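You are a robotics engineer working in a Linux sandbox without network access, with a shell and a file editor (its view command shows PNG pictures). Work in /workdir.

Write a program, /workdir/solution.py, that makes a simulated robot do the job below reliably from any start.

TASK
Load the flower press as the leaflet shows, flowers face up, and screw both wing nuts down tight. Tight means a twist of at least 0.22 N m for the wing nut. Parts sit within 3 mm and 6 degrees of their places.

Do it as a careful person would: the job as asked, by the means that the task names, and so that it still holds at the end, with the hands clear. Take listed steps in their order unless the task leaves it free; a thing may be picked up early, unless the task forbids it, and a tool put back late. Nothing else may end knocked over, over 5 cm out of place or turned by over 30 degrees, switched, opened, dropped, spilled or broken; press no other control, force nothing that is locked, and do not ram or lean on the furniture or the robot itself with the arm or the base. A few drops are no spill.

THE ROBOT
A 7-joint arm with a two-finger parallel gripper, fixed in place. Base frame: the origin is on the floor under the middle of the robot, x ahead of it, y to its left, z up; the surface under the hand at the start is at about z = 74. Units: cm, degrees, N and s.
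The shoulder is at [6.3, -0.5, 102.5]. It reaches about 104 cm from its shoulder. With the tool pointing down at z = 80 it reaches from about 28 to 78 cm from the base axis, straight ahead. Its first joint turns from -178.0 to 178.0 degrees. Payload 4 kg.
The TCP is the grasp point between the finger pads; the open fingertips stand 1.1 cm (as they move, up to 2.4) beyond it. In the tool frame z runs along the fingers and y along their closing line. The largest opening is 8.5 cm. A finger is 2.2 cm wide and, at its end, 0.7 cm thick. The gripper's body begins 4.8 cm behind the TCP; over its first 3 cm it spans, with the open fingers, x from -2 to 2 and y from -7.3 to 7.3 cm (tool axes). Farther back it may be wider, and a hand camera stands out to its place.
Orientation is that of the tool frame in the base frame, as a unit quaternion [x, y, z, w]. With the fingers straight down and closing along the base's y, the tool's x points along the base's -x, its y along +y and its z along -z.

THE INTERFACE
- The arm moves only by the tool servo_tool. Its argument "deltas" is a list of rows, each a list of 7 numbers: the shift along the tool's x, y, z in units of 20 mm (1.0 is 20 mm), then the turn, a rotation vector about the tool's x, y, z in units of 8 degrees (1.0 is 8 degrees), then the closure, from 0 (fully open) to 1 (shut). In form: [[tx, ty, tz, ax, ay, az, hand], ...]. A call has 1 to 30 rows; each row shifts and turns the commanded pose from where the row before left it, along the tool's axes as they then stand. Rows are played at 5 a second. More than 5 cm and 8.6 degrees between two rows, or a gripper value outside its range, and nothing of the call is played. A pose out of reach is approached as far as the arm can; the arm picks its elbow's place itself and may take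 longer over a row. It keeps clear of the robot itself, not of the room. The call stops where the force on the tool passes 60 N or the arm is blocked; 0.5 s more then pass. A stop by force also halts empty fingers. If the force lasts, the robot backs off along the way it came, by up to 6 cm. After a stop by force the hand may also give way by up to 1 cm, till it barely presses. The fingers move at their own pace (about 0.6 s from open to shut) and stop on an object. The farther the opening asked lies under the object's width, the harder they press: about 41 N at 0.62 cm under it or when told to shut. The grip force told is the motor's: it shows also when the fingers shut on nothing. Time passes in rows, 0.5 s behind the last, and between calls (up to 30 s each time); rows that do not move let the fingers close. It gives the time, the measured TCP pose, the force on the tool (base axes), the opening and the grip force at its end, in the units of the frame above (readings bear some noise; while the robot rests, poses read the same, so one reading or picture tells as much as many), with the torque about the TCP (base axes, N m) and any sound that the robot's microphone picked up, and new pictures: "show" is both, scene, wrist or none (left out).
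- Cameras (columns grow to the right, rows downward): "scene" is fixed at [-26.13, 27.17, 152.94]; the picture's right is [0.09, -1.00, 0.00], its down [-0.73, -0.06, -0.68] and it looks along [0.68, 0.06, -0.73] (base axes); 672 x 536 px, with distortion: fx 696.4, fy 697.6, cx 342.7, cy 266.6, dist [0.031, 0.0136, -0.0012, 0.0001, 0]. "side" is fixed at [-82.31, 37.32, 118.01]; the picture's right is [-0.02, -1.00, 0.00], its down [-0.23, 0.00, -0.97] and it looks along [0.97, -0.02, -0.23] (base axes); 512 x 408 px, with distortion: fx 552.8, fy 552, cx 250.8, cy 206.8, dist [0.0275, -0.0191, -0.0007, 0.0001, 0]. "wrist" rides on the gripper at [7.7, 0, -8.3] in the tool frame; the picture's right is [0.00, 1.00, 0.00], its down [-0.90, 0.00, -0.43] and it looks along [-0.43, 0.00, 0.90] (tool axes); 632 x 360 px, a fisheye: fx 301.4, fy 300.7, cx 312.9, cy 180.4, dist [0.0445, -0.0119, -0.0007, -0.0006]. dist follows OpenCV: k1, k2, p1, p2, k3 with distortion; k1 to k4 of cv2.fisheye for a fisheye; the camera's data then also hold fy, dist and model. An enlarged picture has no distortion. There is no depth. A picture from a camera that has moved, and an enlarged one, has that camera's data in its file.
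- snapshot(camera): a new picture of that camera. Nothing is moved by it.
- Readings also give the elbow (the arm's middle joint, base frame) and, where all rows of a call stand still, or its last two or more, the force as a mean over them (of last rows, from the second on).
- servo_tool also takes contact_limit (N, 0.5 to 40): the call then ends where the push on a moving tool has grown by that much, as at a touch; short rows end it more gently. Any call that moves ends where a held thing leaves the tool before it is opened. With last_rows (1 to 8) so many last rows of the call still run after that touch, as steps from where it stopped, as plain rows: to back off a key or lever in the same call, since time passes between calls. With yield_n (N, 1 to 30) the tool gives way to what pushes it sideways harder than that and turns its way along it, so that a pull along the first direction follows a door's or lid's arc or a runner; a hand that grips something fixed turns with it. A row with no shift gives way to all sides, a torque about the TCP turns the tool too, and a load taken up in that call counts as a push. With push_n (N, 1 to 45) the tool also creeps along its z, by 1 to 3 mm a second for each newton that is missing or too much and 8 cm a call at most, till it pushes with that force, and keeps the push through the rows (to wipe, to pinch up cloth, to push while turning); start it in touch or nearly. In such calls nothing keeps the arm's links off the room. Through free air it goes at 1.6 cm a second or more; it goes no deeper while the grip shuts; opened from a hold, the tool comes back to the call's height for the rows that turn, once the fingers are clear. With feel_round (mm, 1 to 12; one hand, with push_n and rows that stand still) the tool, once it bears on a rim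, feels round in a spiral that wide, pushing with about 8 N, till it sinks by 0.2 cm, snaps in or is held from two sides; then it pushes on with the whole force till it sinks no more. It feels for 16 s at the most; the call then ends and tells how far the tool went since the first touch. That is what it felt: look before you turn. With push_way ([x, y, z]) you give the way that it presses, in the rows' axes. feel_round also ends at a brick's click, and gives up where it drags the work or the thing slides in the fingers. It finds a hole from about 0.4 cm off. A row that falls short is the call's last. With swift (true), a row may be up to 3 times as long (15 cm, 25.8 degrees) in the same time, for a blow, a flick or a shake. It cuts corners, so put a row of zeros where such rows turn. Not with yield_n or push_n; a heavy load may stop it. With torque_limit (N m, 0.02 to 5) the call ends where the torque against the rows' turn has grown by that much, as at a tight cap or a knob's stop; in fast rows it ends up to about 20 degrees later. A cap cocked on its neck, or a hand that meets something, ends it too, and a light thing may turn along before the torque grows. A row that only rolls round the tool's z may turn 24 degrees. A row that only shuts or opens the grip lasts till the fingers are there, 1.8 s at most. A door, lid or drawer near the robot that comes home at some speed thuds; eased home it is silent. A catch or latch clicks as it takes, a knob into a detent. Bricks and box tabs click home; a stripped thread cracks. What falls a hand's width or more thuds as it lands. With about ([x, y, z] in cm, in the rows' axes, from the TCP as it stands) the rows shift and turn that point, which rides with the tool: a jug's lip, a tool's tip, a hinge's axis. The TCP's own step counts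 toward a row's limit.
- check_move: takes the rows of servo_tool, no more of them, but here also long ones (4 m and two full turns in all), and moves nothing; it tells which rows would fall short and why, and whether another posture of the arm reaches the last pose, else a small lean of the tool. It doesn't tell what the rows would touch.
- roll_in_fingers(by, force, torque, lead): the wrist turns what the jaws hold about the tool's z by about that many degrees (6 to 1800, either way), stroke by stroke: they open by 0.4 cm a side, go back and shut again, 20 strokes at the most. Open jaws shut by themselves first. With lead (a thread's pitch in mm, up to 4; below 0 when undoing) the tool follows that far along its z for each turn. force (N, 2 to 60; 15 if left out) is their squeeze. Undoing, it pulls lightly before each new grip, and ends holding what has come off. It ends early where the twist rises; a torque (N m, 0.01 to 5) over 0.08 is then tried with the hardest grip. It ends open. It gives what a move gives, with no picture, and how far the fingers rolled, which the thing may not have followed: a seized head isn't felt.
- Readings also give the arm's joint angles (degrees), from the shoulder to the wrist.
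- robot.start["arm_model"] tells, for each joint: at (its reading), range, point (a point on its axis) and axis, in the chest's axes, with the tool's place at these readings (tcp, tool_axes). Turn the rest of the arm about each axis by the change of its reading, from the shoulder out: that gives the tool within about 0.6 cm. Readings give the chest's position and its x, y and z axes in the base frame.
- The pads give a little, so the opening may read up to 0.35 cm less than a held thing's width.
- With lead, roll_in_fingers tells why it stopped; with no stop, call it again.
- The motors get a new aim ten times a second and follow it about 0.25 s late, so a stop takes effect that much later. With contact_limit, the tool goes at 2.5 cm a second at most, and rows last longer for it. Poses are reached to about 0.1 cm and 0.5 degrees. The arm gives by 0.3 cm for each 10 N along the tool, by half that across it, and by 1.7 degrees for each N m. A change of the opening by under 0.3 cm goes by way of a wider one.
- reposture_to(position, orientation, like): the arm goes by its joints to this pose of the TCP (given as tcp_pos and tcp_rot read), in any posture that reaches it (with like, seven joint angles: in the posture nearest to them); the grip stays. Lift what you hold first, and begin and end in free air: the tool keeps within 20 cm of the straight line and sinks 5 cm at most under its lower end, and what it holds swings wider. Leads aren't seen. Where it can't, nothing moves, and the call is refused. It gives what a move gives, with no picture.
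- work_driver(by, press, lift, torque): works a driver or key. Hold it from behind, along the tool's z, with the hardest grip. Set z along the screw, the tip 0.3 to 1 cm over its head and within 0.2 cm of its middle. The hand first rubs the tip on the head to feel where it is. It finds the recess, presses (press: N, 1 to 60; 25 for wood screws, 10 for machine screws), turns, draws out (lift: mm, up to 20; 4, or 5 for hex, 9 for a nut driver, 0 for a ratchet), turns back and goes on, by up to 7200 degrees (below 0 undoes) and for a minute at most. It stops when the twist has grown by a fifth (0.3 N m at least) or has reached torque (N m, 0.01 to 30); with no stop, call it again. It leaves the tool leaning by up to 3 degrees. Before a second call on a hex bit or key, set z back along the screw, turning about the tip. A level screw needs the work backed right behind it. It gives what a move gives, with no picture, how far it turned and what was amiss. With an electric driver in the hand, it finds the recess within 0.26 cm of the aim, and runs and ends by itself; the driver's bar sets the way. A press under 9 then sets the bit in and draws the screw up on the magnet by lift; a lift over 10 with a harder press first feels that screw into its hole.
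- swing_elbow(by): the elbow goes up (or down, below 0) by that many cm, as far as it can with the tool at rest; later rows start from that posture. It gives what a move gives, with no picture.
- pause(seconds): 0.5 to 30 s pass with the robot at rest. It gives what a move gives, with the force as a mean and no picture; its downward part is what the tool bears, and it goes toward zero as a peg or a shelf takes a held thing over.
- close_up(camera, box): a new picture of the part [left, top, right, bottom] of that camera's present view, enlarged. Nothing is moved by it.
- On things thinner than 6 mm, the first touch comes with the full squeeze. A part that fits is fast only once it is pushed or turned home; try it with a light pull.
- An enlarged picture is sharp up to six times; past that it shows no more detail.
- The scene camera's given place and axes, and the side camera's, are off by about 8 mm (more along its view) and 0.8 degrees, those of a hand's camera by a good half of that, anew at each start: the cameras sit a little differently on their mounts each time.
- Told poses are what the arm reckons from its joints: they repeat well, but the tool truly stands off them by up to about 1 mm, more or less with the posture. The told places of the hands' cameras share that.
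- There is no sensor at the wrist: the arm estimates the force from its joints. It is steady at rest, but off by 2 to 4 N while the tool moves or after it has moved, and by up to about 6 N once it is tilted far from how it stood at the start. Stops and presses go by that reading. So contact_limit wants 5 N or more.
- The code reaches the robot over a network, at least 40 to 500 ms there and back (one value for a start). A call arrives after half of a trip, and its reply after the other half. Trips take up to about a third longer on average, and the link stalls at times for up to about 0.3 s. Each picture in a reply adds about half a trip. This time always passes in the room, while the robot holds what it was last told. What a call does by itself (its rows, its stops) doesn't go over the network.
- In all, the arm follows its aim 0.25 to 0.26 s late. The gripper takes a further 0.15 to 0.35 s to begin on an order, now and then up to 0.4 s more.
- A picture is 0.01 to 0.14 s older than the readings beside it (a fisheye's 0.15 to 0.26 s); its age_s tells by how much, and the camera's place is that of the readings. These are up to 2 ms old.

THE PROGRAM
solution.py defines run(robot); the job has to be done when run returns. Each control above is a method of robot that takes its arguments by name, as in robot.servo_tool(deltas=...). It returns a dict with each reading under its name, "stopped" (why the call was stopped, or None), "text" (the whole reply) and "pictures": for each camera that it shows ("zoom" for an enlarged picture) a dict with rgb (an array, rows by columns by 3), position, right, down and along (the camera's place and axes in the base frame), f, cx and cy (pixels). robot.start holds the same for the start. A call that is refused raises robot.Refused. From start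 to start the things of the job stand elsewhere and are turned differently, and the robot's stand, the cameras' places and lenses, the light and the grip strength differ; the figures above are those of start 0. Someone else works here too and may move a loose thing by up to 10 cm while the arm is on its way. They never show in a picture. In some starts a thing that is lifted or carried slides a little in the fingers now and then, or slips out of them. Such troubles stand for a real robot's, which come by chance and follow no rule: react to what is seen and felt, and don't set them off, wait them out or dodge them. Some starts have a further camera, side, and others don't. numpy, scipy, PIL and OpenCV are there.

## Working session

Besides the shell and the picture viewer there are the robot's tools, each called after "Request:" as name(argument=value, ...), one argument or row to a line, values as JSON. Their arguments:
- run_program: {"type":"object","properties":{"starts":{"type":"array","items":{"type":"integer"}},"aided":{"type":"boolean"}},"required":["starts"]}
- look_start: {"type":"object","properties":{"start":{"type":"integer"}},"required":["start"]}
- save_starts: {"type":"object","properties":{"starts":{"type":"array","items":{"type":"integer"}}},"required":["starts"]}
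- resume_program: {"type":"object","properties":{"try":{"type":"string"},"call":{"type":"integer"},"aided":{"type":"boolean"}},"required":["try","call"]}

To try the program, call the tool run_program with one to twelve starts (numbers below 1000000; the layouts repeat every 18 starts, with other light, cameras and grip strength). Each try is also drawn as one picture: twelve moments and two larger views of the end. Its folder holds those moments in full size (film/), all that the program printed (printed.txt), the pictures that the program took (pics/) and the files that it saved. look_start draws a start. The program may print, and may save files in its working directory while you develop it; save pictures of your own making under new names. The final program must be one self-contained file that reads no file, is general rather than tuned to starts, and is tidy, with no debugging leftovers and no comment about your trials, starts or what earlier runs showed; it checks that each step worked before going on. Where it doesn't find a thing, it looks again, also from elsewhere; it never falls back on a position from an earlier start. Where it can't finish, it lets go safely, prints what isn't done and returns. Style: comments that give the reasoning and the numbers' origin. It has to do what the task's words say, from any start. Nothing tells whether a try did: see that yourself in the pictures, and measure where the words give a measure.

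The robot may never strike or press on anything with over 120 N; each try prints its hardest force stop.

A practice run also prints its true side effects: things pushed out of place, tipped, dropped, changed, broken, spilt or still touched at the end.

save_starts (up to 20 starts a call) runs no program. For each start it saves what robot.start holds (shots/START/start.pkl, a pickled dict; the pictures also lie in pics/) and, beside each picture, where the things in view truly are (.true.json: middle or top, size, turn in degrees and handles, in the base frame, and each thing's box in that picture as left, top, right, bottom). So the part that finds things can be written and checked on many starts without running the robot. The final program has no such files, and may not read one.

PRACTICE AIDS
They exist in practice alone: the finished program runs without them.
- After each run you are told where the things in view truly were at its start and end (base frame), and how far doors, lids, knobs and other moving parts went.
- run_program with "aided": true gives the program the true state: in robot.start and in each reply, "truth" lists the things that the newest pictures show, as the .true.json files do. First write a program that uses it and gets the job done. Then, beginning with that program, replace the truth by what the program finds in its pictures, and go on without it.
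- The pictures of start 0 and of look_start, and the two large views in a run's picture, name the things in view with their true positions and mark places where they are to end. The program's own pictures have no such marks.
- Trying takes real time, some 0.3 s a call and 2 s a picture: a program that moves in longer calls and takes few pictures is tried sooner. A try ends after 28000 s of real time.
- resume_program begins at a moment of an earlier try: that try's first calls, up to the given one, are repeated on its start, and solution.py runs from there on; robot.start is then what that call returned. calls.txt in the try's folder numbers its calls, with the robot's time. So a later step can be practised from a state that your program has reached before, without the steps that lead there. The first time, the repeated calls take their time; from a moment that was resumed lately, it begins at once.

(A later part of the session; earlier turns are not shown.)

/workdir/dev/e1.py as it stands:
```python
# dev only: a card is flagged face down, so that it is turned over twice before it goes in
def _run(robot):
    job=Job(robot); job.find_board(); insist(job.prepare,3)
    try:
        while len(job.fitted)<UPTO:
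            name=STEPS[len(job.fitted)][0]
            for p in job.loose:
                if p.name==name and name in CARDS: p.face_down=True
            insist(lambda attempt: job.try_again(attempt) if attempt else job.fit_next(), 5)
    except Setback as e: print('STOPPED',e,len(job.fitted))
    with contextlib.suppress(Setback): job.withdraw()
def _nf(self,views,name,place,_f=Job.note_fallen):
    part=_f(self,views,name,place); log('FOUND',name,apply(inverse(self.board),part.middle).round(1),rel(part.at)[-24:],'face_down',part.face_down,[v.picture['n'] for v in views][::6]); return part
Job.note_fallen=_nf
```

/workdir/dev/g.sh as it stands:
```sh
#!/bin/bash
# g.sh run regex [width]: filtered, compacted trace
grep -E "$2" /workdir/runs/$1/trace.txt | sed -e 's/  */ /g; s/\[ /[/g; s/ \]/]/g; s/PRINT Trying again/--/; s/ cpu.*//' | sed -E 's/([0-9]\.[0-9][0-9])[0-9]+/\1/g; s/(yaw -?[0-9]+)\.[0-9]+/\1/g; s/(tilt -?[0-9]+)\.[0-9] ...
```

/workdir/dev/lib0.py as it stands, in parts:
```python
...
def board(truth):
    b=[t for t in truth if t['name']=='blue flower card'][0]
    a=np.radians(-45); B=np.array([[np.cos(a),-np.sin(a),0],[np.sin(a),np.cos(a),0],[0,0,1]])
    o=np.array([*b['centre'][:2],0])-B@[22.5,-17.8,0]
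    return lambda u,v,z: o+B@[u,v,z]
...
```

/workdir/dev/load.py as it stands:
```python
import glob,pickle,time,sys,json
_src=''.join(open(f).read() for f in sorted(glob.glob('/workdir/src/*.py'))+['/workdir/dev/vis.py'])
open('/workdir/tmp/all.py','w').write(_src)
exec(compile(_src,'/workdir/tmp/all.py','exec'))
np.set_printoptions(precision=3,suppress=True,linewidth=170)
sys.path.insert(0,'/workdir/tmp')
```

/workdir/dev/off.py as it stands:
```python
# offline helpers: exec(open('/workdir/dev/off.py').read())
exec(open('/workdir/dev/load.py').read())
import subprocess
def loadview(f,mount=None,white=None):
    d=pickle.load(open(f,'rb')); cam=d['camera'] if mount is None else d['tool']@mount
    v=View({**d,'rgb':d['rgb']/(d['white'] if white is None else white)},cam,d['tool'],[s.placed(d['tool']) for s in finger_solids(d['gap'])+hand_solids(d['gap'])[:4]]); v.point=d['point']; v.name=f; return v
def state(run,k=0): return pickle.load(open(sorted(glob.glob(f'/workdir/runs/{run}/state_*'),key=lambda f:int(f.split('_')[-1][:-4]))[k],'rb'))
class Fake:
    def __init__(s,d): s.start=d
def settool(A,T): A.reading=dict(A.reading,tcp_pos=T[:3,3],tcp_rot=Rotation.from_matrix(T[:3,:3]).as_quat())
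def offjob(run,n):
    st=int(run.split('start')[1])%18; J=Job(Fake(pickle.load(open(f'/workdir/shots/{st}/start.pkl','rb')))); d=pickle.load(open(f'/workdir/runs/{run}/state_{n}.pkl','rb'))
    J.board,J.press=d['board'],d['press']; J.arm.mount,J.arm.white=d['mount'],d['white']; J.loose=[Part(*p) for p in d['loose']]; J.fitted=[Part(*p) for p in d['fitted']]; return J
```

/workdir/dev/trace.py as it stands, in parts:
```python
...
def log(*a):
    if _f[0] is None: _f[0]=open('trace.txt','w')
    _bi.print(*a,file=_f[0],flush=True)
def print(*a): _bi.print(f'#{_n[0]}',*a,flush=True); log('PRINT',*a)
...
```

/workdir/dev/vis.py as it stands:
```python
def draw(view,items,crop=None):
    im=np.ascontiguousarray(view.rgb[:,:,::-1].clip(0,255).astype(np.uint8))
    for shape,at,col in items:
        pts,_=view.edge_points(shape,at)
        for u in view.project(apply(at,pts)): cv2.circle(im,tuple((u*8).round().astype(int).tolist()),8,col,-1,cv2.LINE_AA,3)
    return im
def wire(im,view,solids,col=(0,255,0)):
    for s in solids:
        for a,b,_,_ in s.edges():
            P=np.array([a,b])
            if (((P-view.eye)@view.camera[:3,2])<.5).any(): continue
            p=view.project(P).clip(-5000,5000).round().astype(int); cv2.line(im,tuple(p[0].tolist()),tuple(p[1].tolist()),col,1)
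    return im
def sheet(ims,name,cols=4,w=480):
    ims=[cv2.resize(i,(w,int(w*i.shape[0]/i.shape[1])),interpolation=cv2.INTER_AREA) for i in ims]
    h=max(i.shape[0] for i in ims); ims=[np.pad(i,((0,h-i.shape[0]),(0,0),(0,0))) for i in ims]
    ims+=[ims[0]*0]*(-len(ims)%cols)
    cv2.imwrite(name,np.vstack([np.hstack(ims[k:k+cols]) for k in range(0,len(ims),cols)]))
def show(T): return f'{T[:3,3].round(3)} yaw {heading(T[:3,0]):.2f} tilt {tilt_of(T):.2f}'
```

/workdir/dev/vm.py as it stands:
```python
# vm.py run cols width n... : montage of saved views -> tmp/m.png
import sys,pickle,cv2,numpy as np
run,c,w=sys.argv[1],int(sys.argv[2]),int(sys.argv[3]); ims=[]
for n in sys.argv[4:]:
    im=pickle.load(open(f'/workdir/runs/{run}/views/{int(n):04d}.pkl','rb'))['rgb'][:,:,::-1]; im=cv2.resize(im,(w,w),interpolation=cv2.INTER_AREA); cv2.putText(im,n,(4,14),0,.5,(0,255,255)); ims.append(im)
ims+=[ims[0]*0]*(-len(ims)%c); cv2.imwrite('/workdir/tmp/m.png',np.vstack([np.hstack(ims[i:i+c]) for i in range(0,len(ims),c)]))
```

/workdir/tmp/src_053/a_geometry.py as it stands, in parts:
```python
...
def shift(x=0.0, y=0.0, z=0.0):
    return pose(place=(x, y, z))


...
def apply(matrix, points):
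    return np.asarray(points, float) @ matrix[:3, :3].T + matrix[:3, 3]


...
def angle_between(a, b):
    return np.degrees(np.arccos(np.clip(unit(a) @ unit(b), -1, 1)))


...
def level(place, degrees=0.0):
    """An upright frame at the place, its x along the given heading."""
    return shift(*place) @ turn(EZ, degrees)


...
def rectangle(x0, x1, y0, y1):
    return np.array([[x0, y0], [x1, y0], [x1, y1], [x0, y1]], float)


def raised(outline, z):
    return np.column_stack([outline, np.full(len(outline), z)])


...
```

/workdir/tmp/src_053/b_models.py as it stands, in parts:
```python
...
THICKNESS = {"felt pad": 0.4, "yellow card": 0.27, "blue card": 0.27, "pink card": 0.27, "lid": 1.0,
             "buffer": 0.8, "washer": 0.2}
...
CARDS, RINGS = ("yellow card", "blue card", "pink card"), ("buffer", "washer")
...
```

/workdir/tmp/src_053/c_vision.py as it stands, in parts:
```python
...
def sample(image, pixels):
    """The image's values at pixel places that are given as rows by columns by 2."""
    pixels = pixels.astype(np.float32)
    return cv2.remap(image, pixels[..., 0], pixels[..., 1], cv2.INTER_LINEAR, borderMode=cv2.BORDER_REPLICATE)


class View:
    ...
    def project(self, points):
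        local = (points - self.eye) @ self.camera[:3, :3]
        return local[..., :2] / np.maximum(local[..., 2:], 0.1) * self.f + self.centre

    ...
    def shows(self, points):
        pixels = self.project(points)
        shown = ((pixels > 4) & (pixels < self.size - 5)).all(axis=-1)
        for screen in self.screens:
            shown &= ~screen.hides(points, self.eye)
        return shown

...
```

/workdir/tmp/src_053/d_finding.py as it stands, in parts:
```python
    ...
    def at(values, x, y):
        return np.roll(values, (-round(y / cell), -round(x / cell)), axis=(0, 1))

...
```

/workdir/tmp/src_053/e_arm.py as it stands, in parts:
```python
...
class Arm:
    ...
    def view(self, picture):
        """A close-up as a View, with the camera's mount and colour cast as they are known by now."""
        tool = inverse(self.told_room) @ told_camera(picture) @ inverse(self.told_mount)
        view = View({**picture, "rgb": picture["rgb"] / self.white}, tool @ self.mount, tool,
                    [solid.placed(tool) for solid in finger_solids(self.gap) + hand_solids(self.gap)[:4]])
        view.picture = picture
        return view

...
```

```bash
cd /workdir; for s in 0 3 9; do echo == $s; dev/g.sh 053_start$s "FOUND|GRASP.*card|PRINT|stopped in|turn_over|lay_down" 170; done
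```

```text
== 0
GRASP yellow card w 5.00 open 6.10 tool [16.91 -9.79 2.38] yaw 180 tilt 138 roll -98 in hand [-3.12 0. 4.87] yaw 180 tilt 138 next 0.0
>> turn_over
FOUND yellow card [-19.3 -1.8 1.] .841] yaw 0 tilt 0 face_down True [94, 106]
GRASP yellow card w 5.00 open 6.10 tool [-24.88 -1.88 2.37] yaw -179 tilt 138 roll -74 in hand [-3.12 0. 4.87] yaw 180 tilt 138 next 0.0
>> turn_over
FOUND yellow card [-18.7 -2. 1.] 82] yaw -1 tilt 0 face_down False [120, 132]
GRASP yellow card w 5.00 open 6.10 tool [-18.68 -2.02 2.51] yaw 178 tilt 180 roll -72 in hand [-0. 0. 1.69] yaw 180 tilt 180 next 0.0
GRASP blue card w 5.00 open 6.10 tool [16.90 -17.82 2.37] yaw -179 tilt 138 roll -93 in hand [-3.12 -0. 4.87] yaw -180 tilt 138 next 0.0
>> turn_over
FOUND blue card [-19.2 6. 1.] 832] yaw -1 tilt 0 face_down True [184, 196]
GRASP blue card w 5.00 open 6.10 tool [-13.59 5.88 2.36] yaw 178 tilt 138 roll -79 in hand [3.12 0. 4.87] yaw -180 tilt 138 next 0.0
>> turn_over
FOUND blue card [19.4 -17.8 1.] .858] yaw 0 tilt 0 face_down False [212, 224]
GRASP blue card w 5.00 open 6.10 tool [19.41 -17.81 2.55] yaw -179 tilt 180 roll -123 in hand [0. 0. 1.69] yaw -180 tilt 180 next 0.0
PRINT end
== 3
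GRASP yellow card w 5.00 open 6.10 tool [16.91 -9.79 2.36] yaw -180 tilt 138 roll -90 in hand [-3.12 -0. 4.87] yaw 180 tilt 138 next 0.0
>> turn_over
FOUND yellow card [-19.1 -1.8 1.1] 946] yaw -0 tilt 0 face_down True [82, 94]
GRASP yellow card w 5.00 open 6.10 tool [-13.47 -1.88 2.47] yaw 179 tilt 138 roll -74 in hand [3.12 0. 4.87] yaw -180 tilt 138 next 0.0
>> turn_over
FOUND yellow card [19.5 -9.8 1.1] .916] yaw 0 tilt 0 face_down False [112, 124]
GRASP yellow card w 5.00 open 6.10 tool [19.48 -9.84 2.61] yaw -179 tilt 180 roll -105 in hand [-0. 0. 1.69] yaw -180 tilt 180 next 0.0
GRASP blue card w 5.00 open 6.10 tool [16.91 -17.83 2.31] yaw -179 tilt 138 roll -83 in hand [-3.12 0. 4.87] yaw 180 tilt 138 next 0.0
>> turn_over
FOUND blue card [-18.9 6.2 1.1] 931] yaw -0 tilt 0 face_down True [192, 204]
GRASP blue card w 5.00 open 6.10 tool [-13.32 6.14 2.46] yaw 179 tilt 138 roll -68 in hand [3.12 -0. 4.87] yaw 180 tilt 138 next 0.0
>> turn_over
FOUND blue card [-19.2 6.2 1.1] 928] yaw -0 tilt 0 face_down False [221, 233]
GRASP blue card w 5.00 open 6.10 tool [-19.22 6.24 2.62] yaw 179 tilt 180 roll -68 in hand [0. 0. 1.69] yaw 180 tilt 180 next 0.0
PRINT end
== 9
GRASP yellow card w 5.00 open 6.10 tool [16.89 -9.80 2.34] yaw -179 tilt 138 roll -94 in hand [-3.12 -0. 4.87] yaw -180 tilt 138 next 0.0
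>> turn_over
FOUND yellow card [19. -9.7 0.9] 797] yaw -1 tilt 0 face_down True [90, 102]
GRASP yellow card w 5.00 open 6.10 tool [13.37 -9.58 2.32] yaw 178 tilt 138 roll -91 in hand [-3.12 -0. 4.87] yaw -180 tilt 138 next 0.0
>> turn_over
FOUND yellow card [19.1 -10. 1.] .83] yaw 2 tilt 0 face_down False [125, 137]
GRASP yellow card w 5.00 open 6.10 tool [19.11 -9.96 2.52] yaw -177 tilt 180 roll -105 in hand [0. 0. 1.69] yaw 180 tilt 180 next 0.0
GRASP blue card w 5.00 open 6.10 tool [16.90 -17.81 2.33] yaw -179 tilt 138 roll -87 in hand [-3.12 0. 4.87] yaw 180 tilt 138 next 0.0
>> turn_over
FOUND blue card [19. -9.9 1.] .828] yaw 1 tilt 0 face_down True [201, 213]
GRASP blue card w 5.00 open 6.10 tool [13.44 -9.97 2.35] yaw -178 tilt 138 roll -92 in hand [-3.12 0. 4.87] yaw 180 tilt 138 next 0.0
>> turn_over
FOUND blue card [18.9 -9.8 0.9] .799] yaw 0 tilt 0 face_down False [231, 243]
GRASP blue card w 5.00 open 6.10 tool [18.92 -9.83 2.49] yaw -179 tilt 180 roll -103 in hand [0. 0. 1.69] yaw -180 tilt 180 next 0.0
PRINT end
```

View /workdir/runs/053_start9/film.png

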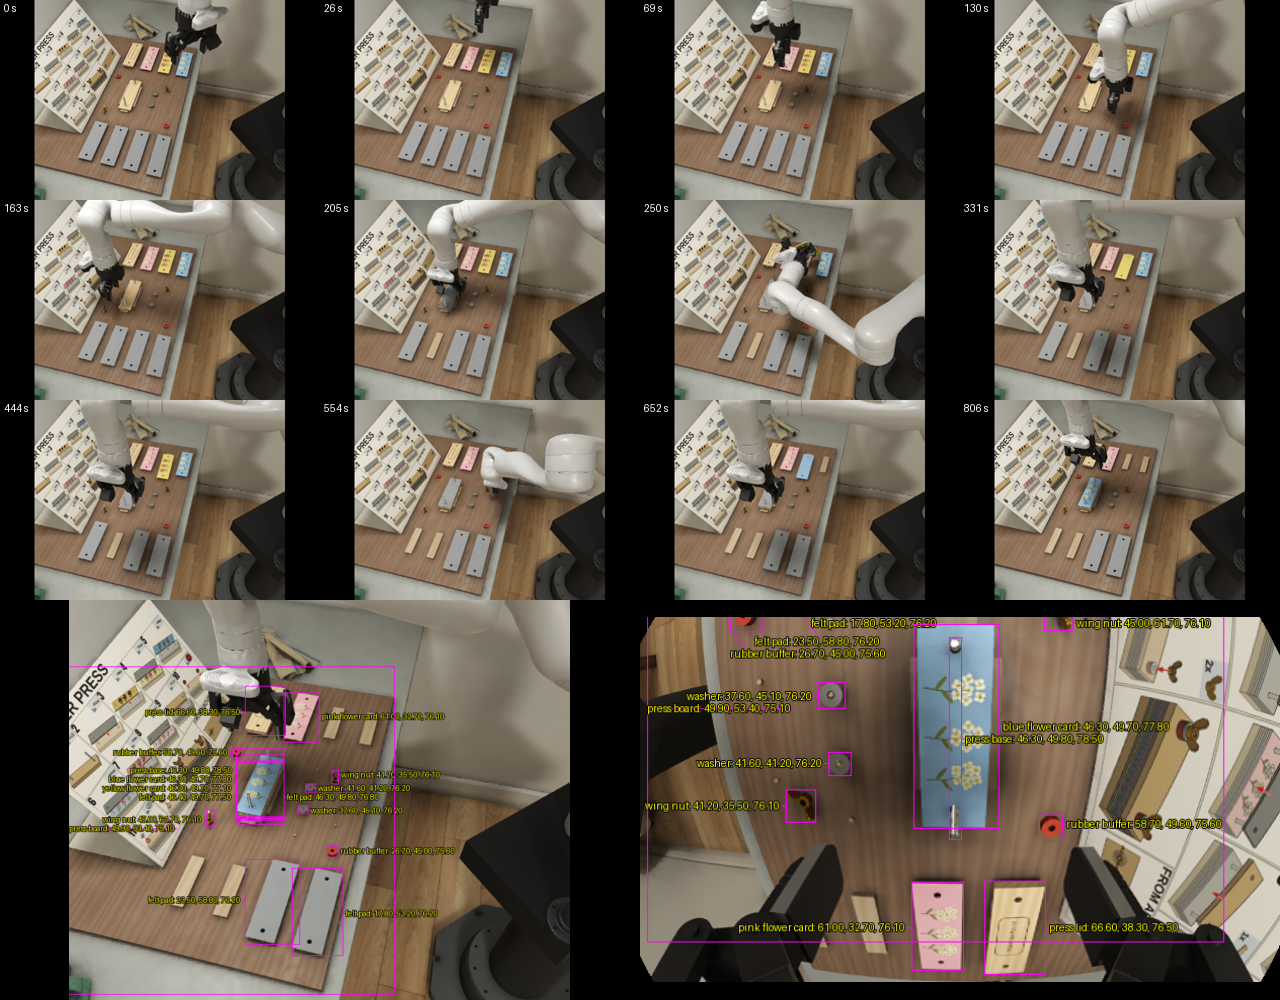

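```bash
cd /workdir; cat > tmp/t3.py <<'EOF'
exec(open('/workdir/dev/off.py').read())
import os
def pat(view,face):
    def logs(xs, ys):
        points = raised(np.array(list(itertools.product(xs, ys))), 0)
        return np.log(sample(view.rgb, view.project(apply(face, points))[None])[0] + 5),points
    r, g, b = np.median(logs(np.arange(-7, 7.1, 0.5), 2.05 * np.array([-1,1]))[0], axis=0)
    m,p = logs(np.arange(-4, 4.1, 0.2), np.arange(-1.4, 1.5, 0.2))
    off=np.linalg.norm(np.diff(m) - [g - r, b - g], axis=1) > 0.15
    return off.mean(), (off*p[:,1]).sum()/max(1,off.sum())
runs=sorted(glob.glob('/workdir/runs/053*'))+sorted(glob.glob('/workdir/runs/02[1-5]*'))
for r in runs:
    run=r.split('/')[-1]
    try:
        ns=sorted(int(f.split('_')[-1][:-4]) for f in glob.glob(r+'/state_*')); J=offjob(run,ns[0])
        if J.fitted: continue
        views=[loadview(f,J.arm.mount,J.arm.white) for f in sorted(glob.glob(r+'/views/*'))[:7]]
    except Exception as e: continue
    line=run[:12]
    for name,face in [(p.name,p.at@shift(z=THICKNESS[p.name])) for p in J.loose if p.name in CARDS+('lid',)]+[('base',J.press@shift(z=1.4))]:
        vs=[v for v in views if v.shows(apply(face, raised(rectangle(-4, 4, -1.4, 1.4), 0))).all()]
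        vs.sort(key=lambda view: angle_between(view.eye - face[:3, 3], face[:3, 2]))
        a=np.median([pat(v,face) for v in vs[:3]],axis=0); line+=f' {name[:4]} {a[0]:.2f} {a[1]:+.2f}'
    print(line)
EOF
python3 tmp/t3.py 2>&1 | tail -30; python3 dev/vm.py 053_start3 3 420 124 204 233
```

```text
053_start0 blue 0.42 +0.42 yell 0.45 +0.43 pink 0.37 +0.33 lid 0.00 +0.00 base 0.00 +0.00
053_start3 blue 0.44 +0.39 yell 0.46 +0.36 pink 0.08 -0.74 lid 0.00 +0.17 base 0.00 +0.00
053_start9 blue 0.42 +0.40 yell 0.47 +0.46 pink 0.40 +0.34 lid 0.02 +0.07 base 0.00 +0.00
021_start1 blue 0.43 +0.52 pink 0.34 +0.40 yell 0.44 +0.49 lid 0.00 +0.00 base 0.00 +0.00
021_start2 blue 0.44 +0.40 yell 0.46 +0.45 pink 0.36 +0.26 lid 0.02 +0.12 base 0.00 +0.00
021_start5 blue 0.41 +0.48 yell 0.42 +0.50 pink 0.33 +0.32 lid 0.00 +0.00 base 0.00 +0.00
021_start6 blue 0.43 +0.38 yell 0.45 +0.44 pink 0.35 +0.29 lid 0.01 +0.16 base 0.00 +0.00
022_start12 blue 0.40 +0.47 yell 0.43 +0.48 pink 0.21 +0.06 lid 0.00 +0.00 base 0.00 +0.00
022_start8 pink 0.33 +0.35 yell 0.42 +0.49 blue 0.39 +0.47 lid 0.00 +0.00 base 0.00 +0.00
022_start9 blue 0.44 +0.35 yell 0.48 +0.44 pink 0.42 +0.32 lid 0.02 +0.18 base 0.00 +0.00
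025_start12 blue 0.41 +0.48 yell 0.43 +0.50 pink 0.23 +0.16 lid 0.00 +0.00 base 0.00 +0.00
025_start7 pink 0.36 +0.33 blue 0.41 +0.43 yell 0.45 +0.45 lid 0.01 +0.08 base 0.00 +0.00
025_start8 yell 0.40 +0.48 pink 0.36 +0.33 blue 0.41 +0.49 lid 0.00 +0.00 base 0.00 +0.00
025_start9 blue 0.44 +0.34 pink 0.41 +0.32 yell 0.47 +0.45 lid 0.03 -0.05 base 0.00 +0.00
```

View /workdir/tmp/m.png

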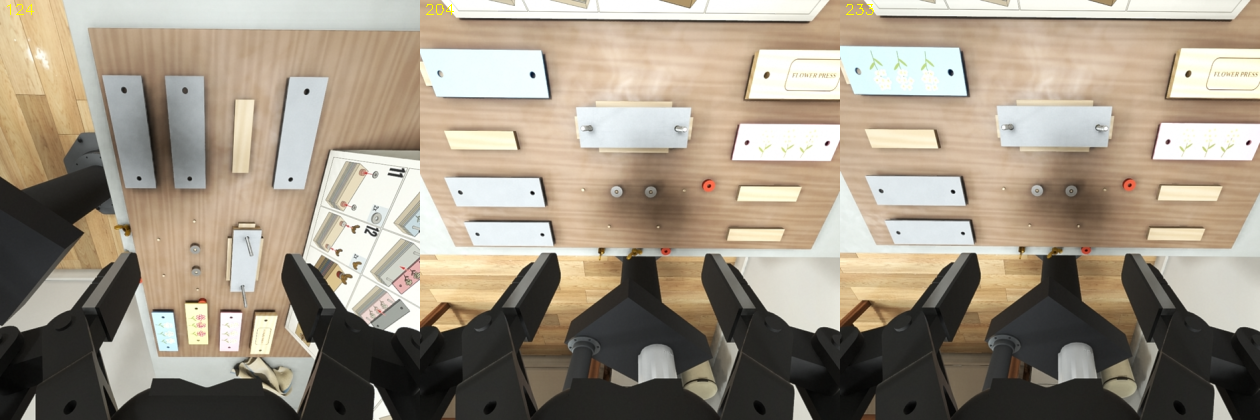

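```bash
cd /workdir; cat > tmp/t3.py <<'EOF'
exec(open('/workdir/dev/off.py').read())
def pat(view,face):
    xs,ys=np.meshgrid(np.arange(-4.5,4.51,0.08),np.arange(-2,2.01,0.08))
    im=np.log(sample(view.rgb,view.project(apply(face,np.dstack([xs,ys,0*xs]))))+5)
    r,g,b=np.moveaxis(im,2,0)
    dark=cv2.morphologyEx(b,cv2.MORPH_BLACKHAT,np.ones((5,5)))>0.15
    green=np.minimum(g-r,g-b).clip(0)*dark
    return dark.mean(), (green*ys).sum()/(green.sum()+1e-6), green.sum()
def med(views,face):
    vs=[v for v in views if v.shows(apply(face, raised(rectangle(-4, 4, -1.4, 1.4), 0))).all()]
    vs.sort(key=lambda view: angle_between(view.eye - face[:3, 3], face[:3, 2]))
    return np.median([pat(v,face) for v in vs[:3]],axis=0)
runs=sorted(glob.glob('/workdir/runs/053*'))+sorted(glob.glob('/workdir/runs/02[1-5]*'))
for r in runs:
    run=r.split('/')[-1]
    try:
        ns=sorted(int(f.split('_')[-1][:-4]) for f in glob.glob(r+'/state_*')); J=offjob(run,ns[0])
        if J.fitted: continue
        views=[loadview(f,J.arm.mount,J.arm.white) for f in sorted(glob.glob(r+'/views/*'))[:7]]
    except Exception as e: continue
    line=run[:12]
    for name,face in sorted([(p.name,p.at@shift(z=THICKNESS[p.name])) for p in J.loose if p.name in CARDS+('lid',)],key=lambda e:e[0])+[('base',J.press@shift(z=1.4))]+[('felt',p.at@shift(z=.4)) for p in J.loose if p.name=='felt pad'][:1]:
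        a=med(views,face); line+=f' {name[:4]} {a[0]:.3f}'+(f' {a[1]:+.1f} {a[2]:.0f}' if name in CARDS else '')
    print(line)
import re
for r in glob.glob('/workdir/runs/053*'):
    run=r.split('/')[-1]; J=offjob(run,min(int(f.split('_')[-1][:-4]) for f in glob.glob(r+'/state_*')))
    for l in open(r+'/trace.txt'):
        if l.startswith('FOUND'):
            m=re.match(r'FOUND (\w+ card) \[(.*?)\].*yaw (\S+) .*face_down (\w+) \[(\d+), (\d+)\]',l); p=np.array(m[2].split(),float)
            views=[loadview(f) for f in sorted(glob.glob(r+'/views/*')) if int(m[5])<=int(f[-8:-4])<=int(m[6])]
            print(run,m[1],m[4],med(views,J.board@level(p+[0,0,.13],float(m[3]))).round(3))
EOF
python3 tmp/t3.py 2>&1 | tail -30
```

```text
053_start0 blue 0.084 -0.9 24 lid 0.108 pink 0.101 +0.0 0 yell 0.250 -0.7 0 base 0.000 felt 0.000
053_start3 blue 0.090 -0.9 25 lid 0.094 pink 0.067 -0.7 0 yell 0.233 -0.8 0 base 0.000 felt 0.000
053_start9 blue 0.174 -0.6 58 lid 0.143 pink 0.149 -0.7 1 yell 0.284 -0.7 5 base 0.000 felt 0.000
021_start1 blue 0.067 -0.8 10 lid 0.093 pink 0.085 +0.5 0 yell 0.210 -0.5 0 base 0.000 felt 0.000
021_start2 blue 0.173 -0.6 47 lid 0.122 pink 0.106 +0.0 0 yell 0.276 -0.8 1 base 0.000 felt 0.000
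021_start5 blue 0.084 -0.8 19 lid 0.110 pink 0.091 +0.0 0 yell 0.217 -0.7 1 base 0.000 felt 0.000
021_start6 blue 0.143 -0.7 44 lid 0.102 pink 0.110 -0.7 0 yell 0.261 -0.8 2 base 0.000 felt 0.000
022_start12 blue 0.079 -0.8 19 lid 0.099 pink 0.082 +0.0 0 yell 0.197 -0.8 1 base 0.000 felt 0.000
022_start8 blue 0.078 -0.8 18 lid 0.111 pink 0.098 +0.0 0 yell 0.217 -0.7 0 base 0.000 felt 0.000
022_start9 blue 0.176 -0.6 57 lid 0.138 pink 0.157 -0.7 1 yell 0.286 -0.8 5 base 0.000 felt 0.000
025_start12 blue 0.080 -0.8 18 lid 0.099 pink 0.079 +0.0 0 yell 0.197 -0.7 1 base 0.000 felt 0.000
025_start7 blue 0.118 -0.7 31 lid 0.126 pink 0.116 +0.7 0 yell 0.264 -0.6 0 base 0.000 felt 0.000
025_start8 blue 0.076 -0.8 18 lid 0.111 pink 0.097 +0.0 0 yell 0.222 -0.7 0 base 0.000 felt 0.000
025_start9 blue 0.174 -0.6 58 lid 0.094 pink 0.151 -0.8 1 yell 0.287 -0.8 5 base 0.000 felt 0.000
053_start3 yellow card True [0. 0. 0.]
053_start3 yellow card False [ 0.179 -0.734  1.916]
053_start3 blue card True [0. 0. 0.]
053_start3 blue card False [ 0.044  0.869 25.464]
053_start0 yellow card True [0. 0. 0.]
053_start0 yellow card False [ 0.132 -0.807  6.208]
053_start0 blue card True [0. 0. 0.]
053_start0 blue card False [ 0.107 -0.771 26.253]
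053_start9 yellow card True [0. 0. 0.]
053_start9 yellow card False [ 0.279 -0.719  5.952]
053_start9 blue card True [0. 0. 0.]
053_start9 blue card False [ 0.173 -0.649 58.491]
```

```bash
cd /workdir; ls; ls src dev tmp | head -100; wc -l src/*.py; cat dev/build.sh dev/exp.sh
```

```text
__pycache__
dev
pics
runs
shots
solution.py
src
start0
tmp
dev:
ba0.py
build.sh
c.sh
cont.py
cont2.py
e1.py
e2.py
e3.py
e4.py
e5.py
ed.py
exp.sh
g.sh
geo1.py
geo2.py
geo3.py
inject.py
lib0.py
load.py
mont.py
nuts.py
off.py
rec.sh
t1.py
t2.py
t3.py
t4.py
t5.py
t6.py
trace.py
tt.sh
vis.py
vm.py

src:
a_geometry.py
b_models.py
c_vision.py
d_finding.py
e_arm.py
f_planning.py
g_job.py
h_nuts.py

tmp:
a.png
a.py
a.txt
a1.py
a2.py
a3.py
a4.py
all.py
b.png
b.py
b.txt
e1.py
e2.py
e3.py
e4.py
e5.py
fall.py
leaf.png
m.png
m2.jpg
m2.png
m_scene0.png
m_scene1.png
m_scene2.png
o1.py
o2.py
o3.py
o4.py
o5.py
o6.py
o7.py
o8.py
pinch_head.py
src_021
src_032
src_033
src_034
src_037
src_038pre
src_046
src_049
src_053
src_ctx5_start
src_ctx6_start
t3.py
tr.py
x1.py
x2.py
   190 src/a_geometry.py
    99 src/b_models.py
   150 src/c_vision.py
   363 src/d_finding.py
   203 src/e_arm.py
   238 src/f_planning.py
   631 src/g_job.py
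   217 src/h_nuts.py
  2091 total
#!/bin/bash
# the final program: the sources alone
cd /workdir; cat src/*.py > solution.py; python3 -m py_compile solution.py; wc -l solution.py
#!/bin/bash
# experiment: all sources + tracing + the given script
cd /workdir; cat src/*.py dev/vis.py dev/trace.py $1 > solution.py; python3 -m py_compile solution.py
[ctx5] exp 023 (resume 022_start8 call 418): with push_n>=10 the hand does not ride up on a flat washer; lift NOT confirmed (rows only unloaded the arm)
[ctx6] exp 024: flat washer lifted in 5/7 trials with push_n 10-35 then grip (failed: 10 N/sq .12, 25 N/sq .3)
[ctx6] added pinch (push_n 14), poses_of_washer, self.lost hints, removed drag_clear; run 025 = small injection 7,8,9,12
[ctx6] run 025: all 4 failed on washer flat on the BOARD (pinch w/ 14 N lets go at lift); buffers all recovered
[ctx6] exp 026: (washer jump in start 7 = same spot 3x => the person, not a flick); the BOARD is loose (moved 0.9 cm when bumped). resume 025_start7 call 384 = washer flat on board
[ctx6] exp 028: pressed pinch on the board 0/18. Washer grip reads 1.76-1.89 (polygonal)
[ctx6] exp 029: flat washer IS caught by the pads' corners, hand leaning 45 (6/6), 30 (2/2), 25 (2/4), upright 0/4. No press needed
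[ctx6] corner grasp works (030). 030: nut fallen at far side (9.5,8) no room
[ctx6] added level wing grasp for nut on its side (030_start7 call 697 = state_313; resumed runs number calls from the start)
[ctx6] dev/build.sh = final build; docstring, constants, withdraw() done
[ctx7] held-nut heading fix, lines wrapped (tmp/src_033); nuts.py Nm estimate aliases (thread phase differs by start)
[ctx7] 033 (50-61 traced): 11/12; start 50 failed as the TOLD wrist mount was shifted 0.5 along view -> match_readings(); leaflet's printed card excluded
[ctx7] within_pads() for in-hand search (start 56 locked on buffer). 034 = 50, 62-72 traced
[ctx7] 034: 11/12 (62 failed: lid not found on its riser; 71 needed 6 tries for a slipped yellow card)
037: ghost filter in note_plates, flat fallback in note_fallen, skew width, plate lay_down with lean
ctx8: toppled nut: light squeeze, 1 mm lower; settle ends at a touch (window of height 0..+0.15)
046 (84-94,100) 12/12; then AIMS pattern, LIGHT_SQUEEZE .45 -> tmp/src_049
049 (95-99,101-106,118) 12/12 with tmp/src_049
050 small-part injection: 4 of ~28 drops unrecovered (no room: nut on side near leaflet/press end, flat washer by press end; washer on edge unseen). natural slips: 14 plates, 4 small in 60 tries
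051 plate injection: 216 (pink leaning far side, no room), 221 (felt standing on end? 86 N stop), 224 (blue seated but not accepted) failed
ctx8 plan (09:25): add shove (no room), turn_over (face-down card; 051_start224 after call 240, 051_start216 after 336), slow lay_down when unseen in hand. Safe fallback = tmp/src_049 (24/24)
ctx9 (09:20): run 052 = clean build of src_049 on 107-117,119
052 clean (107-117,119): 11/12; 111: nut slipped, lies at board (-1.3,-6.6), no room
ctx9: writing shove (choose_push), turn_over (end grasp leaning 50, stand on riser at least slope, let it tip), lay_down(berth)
```

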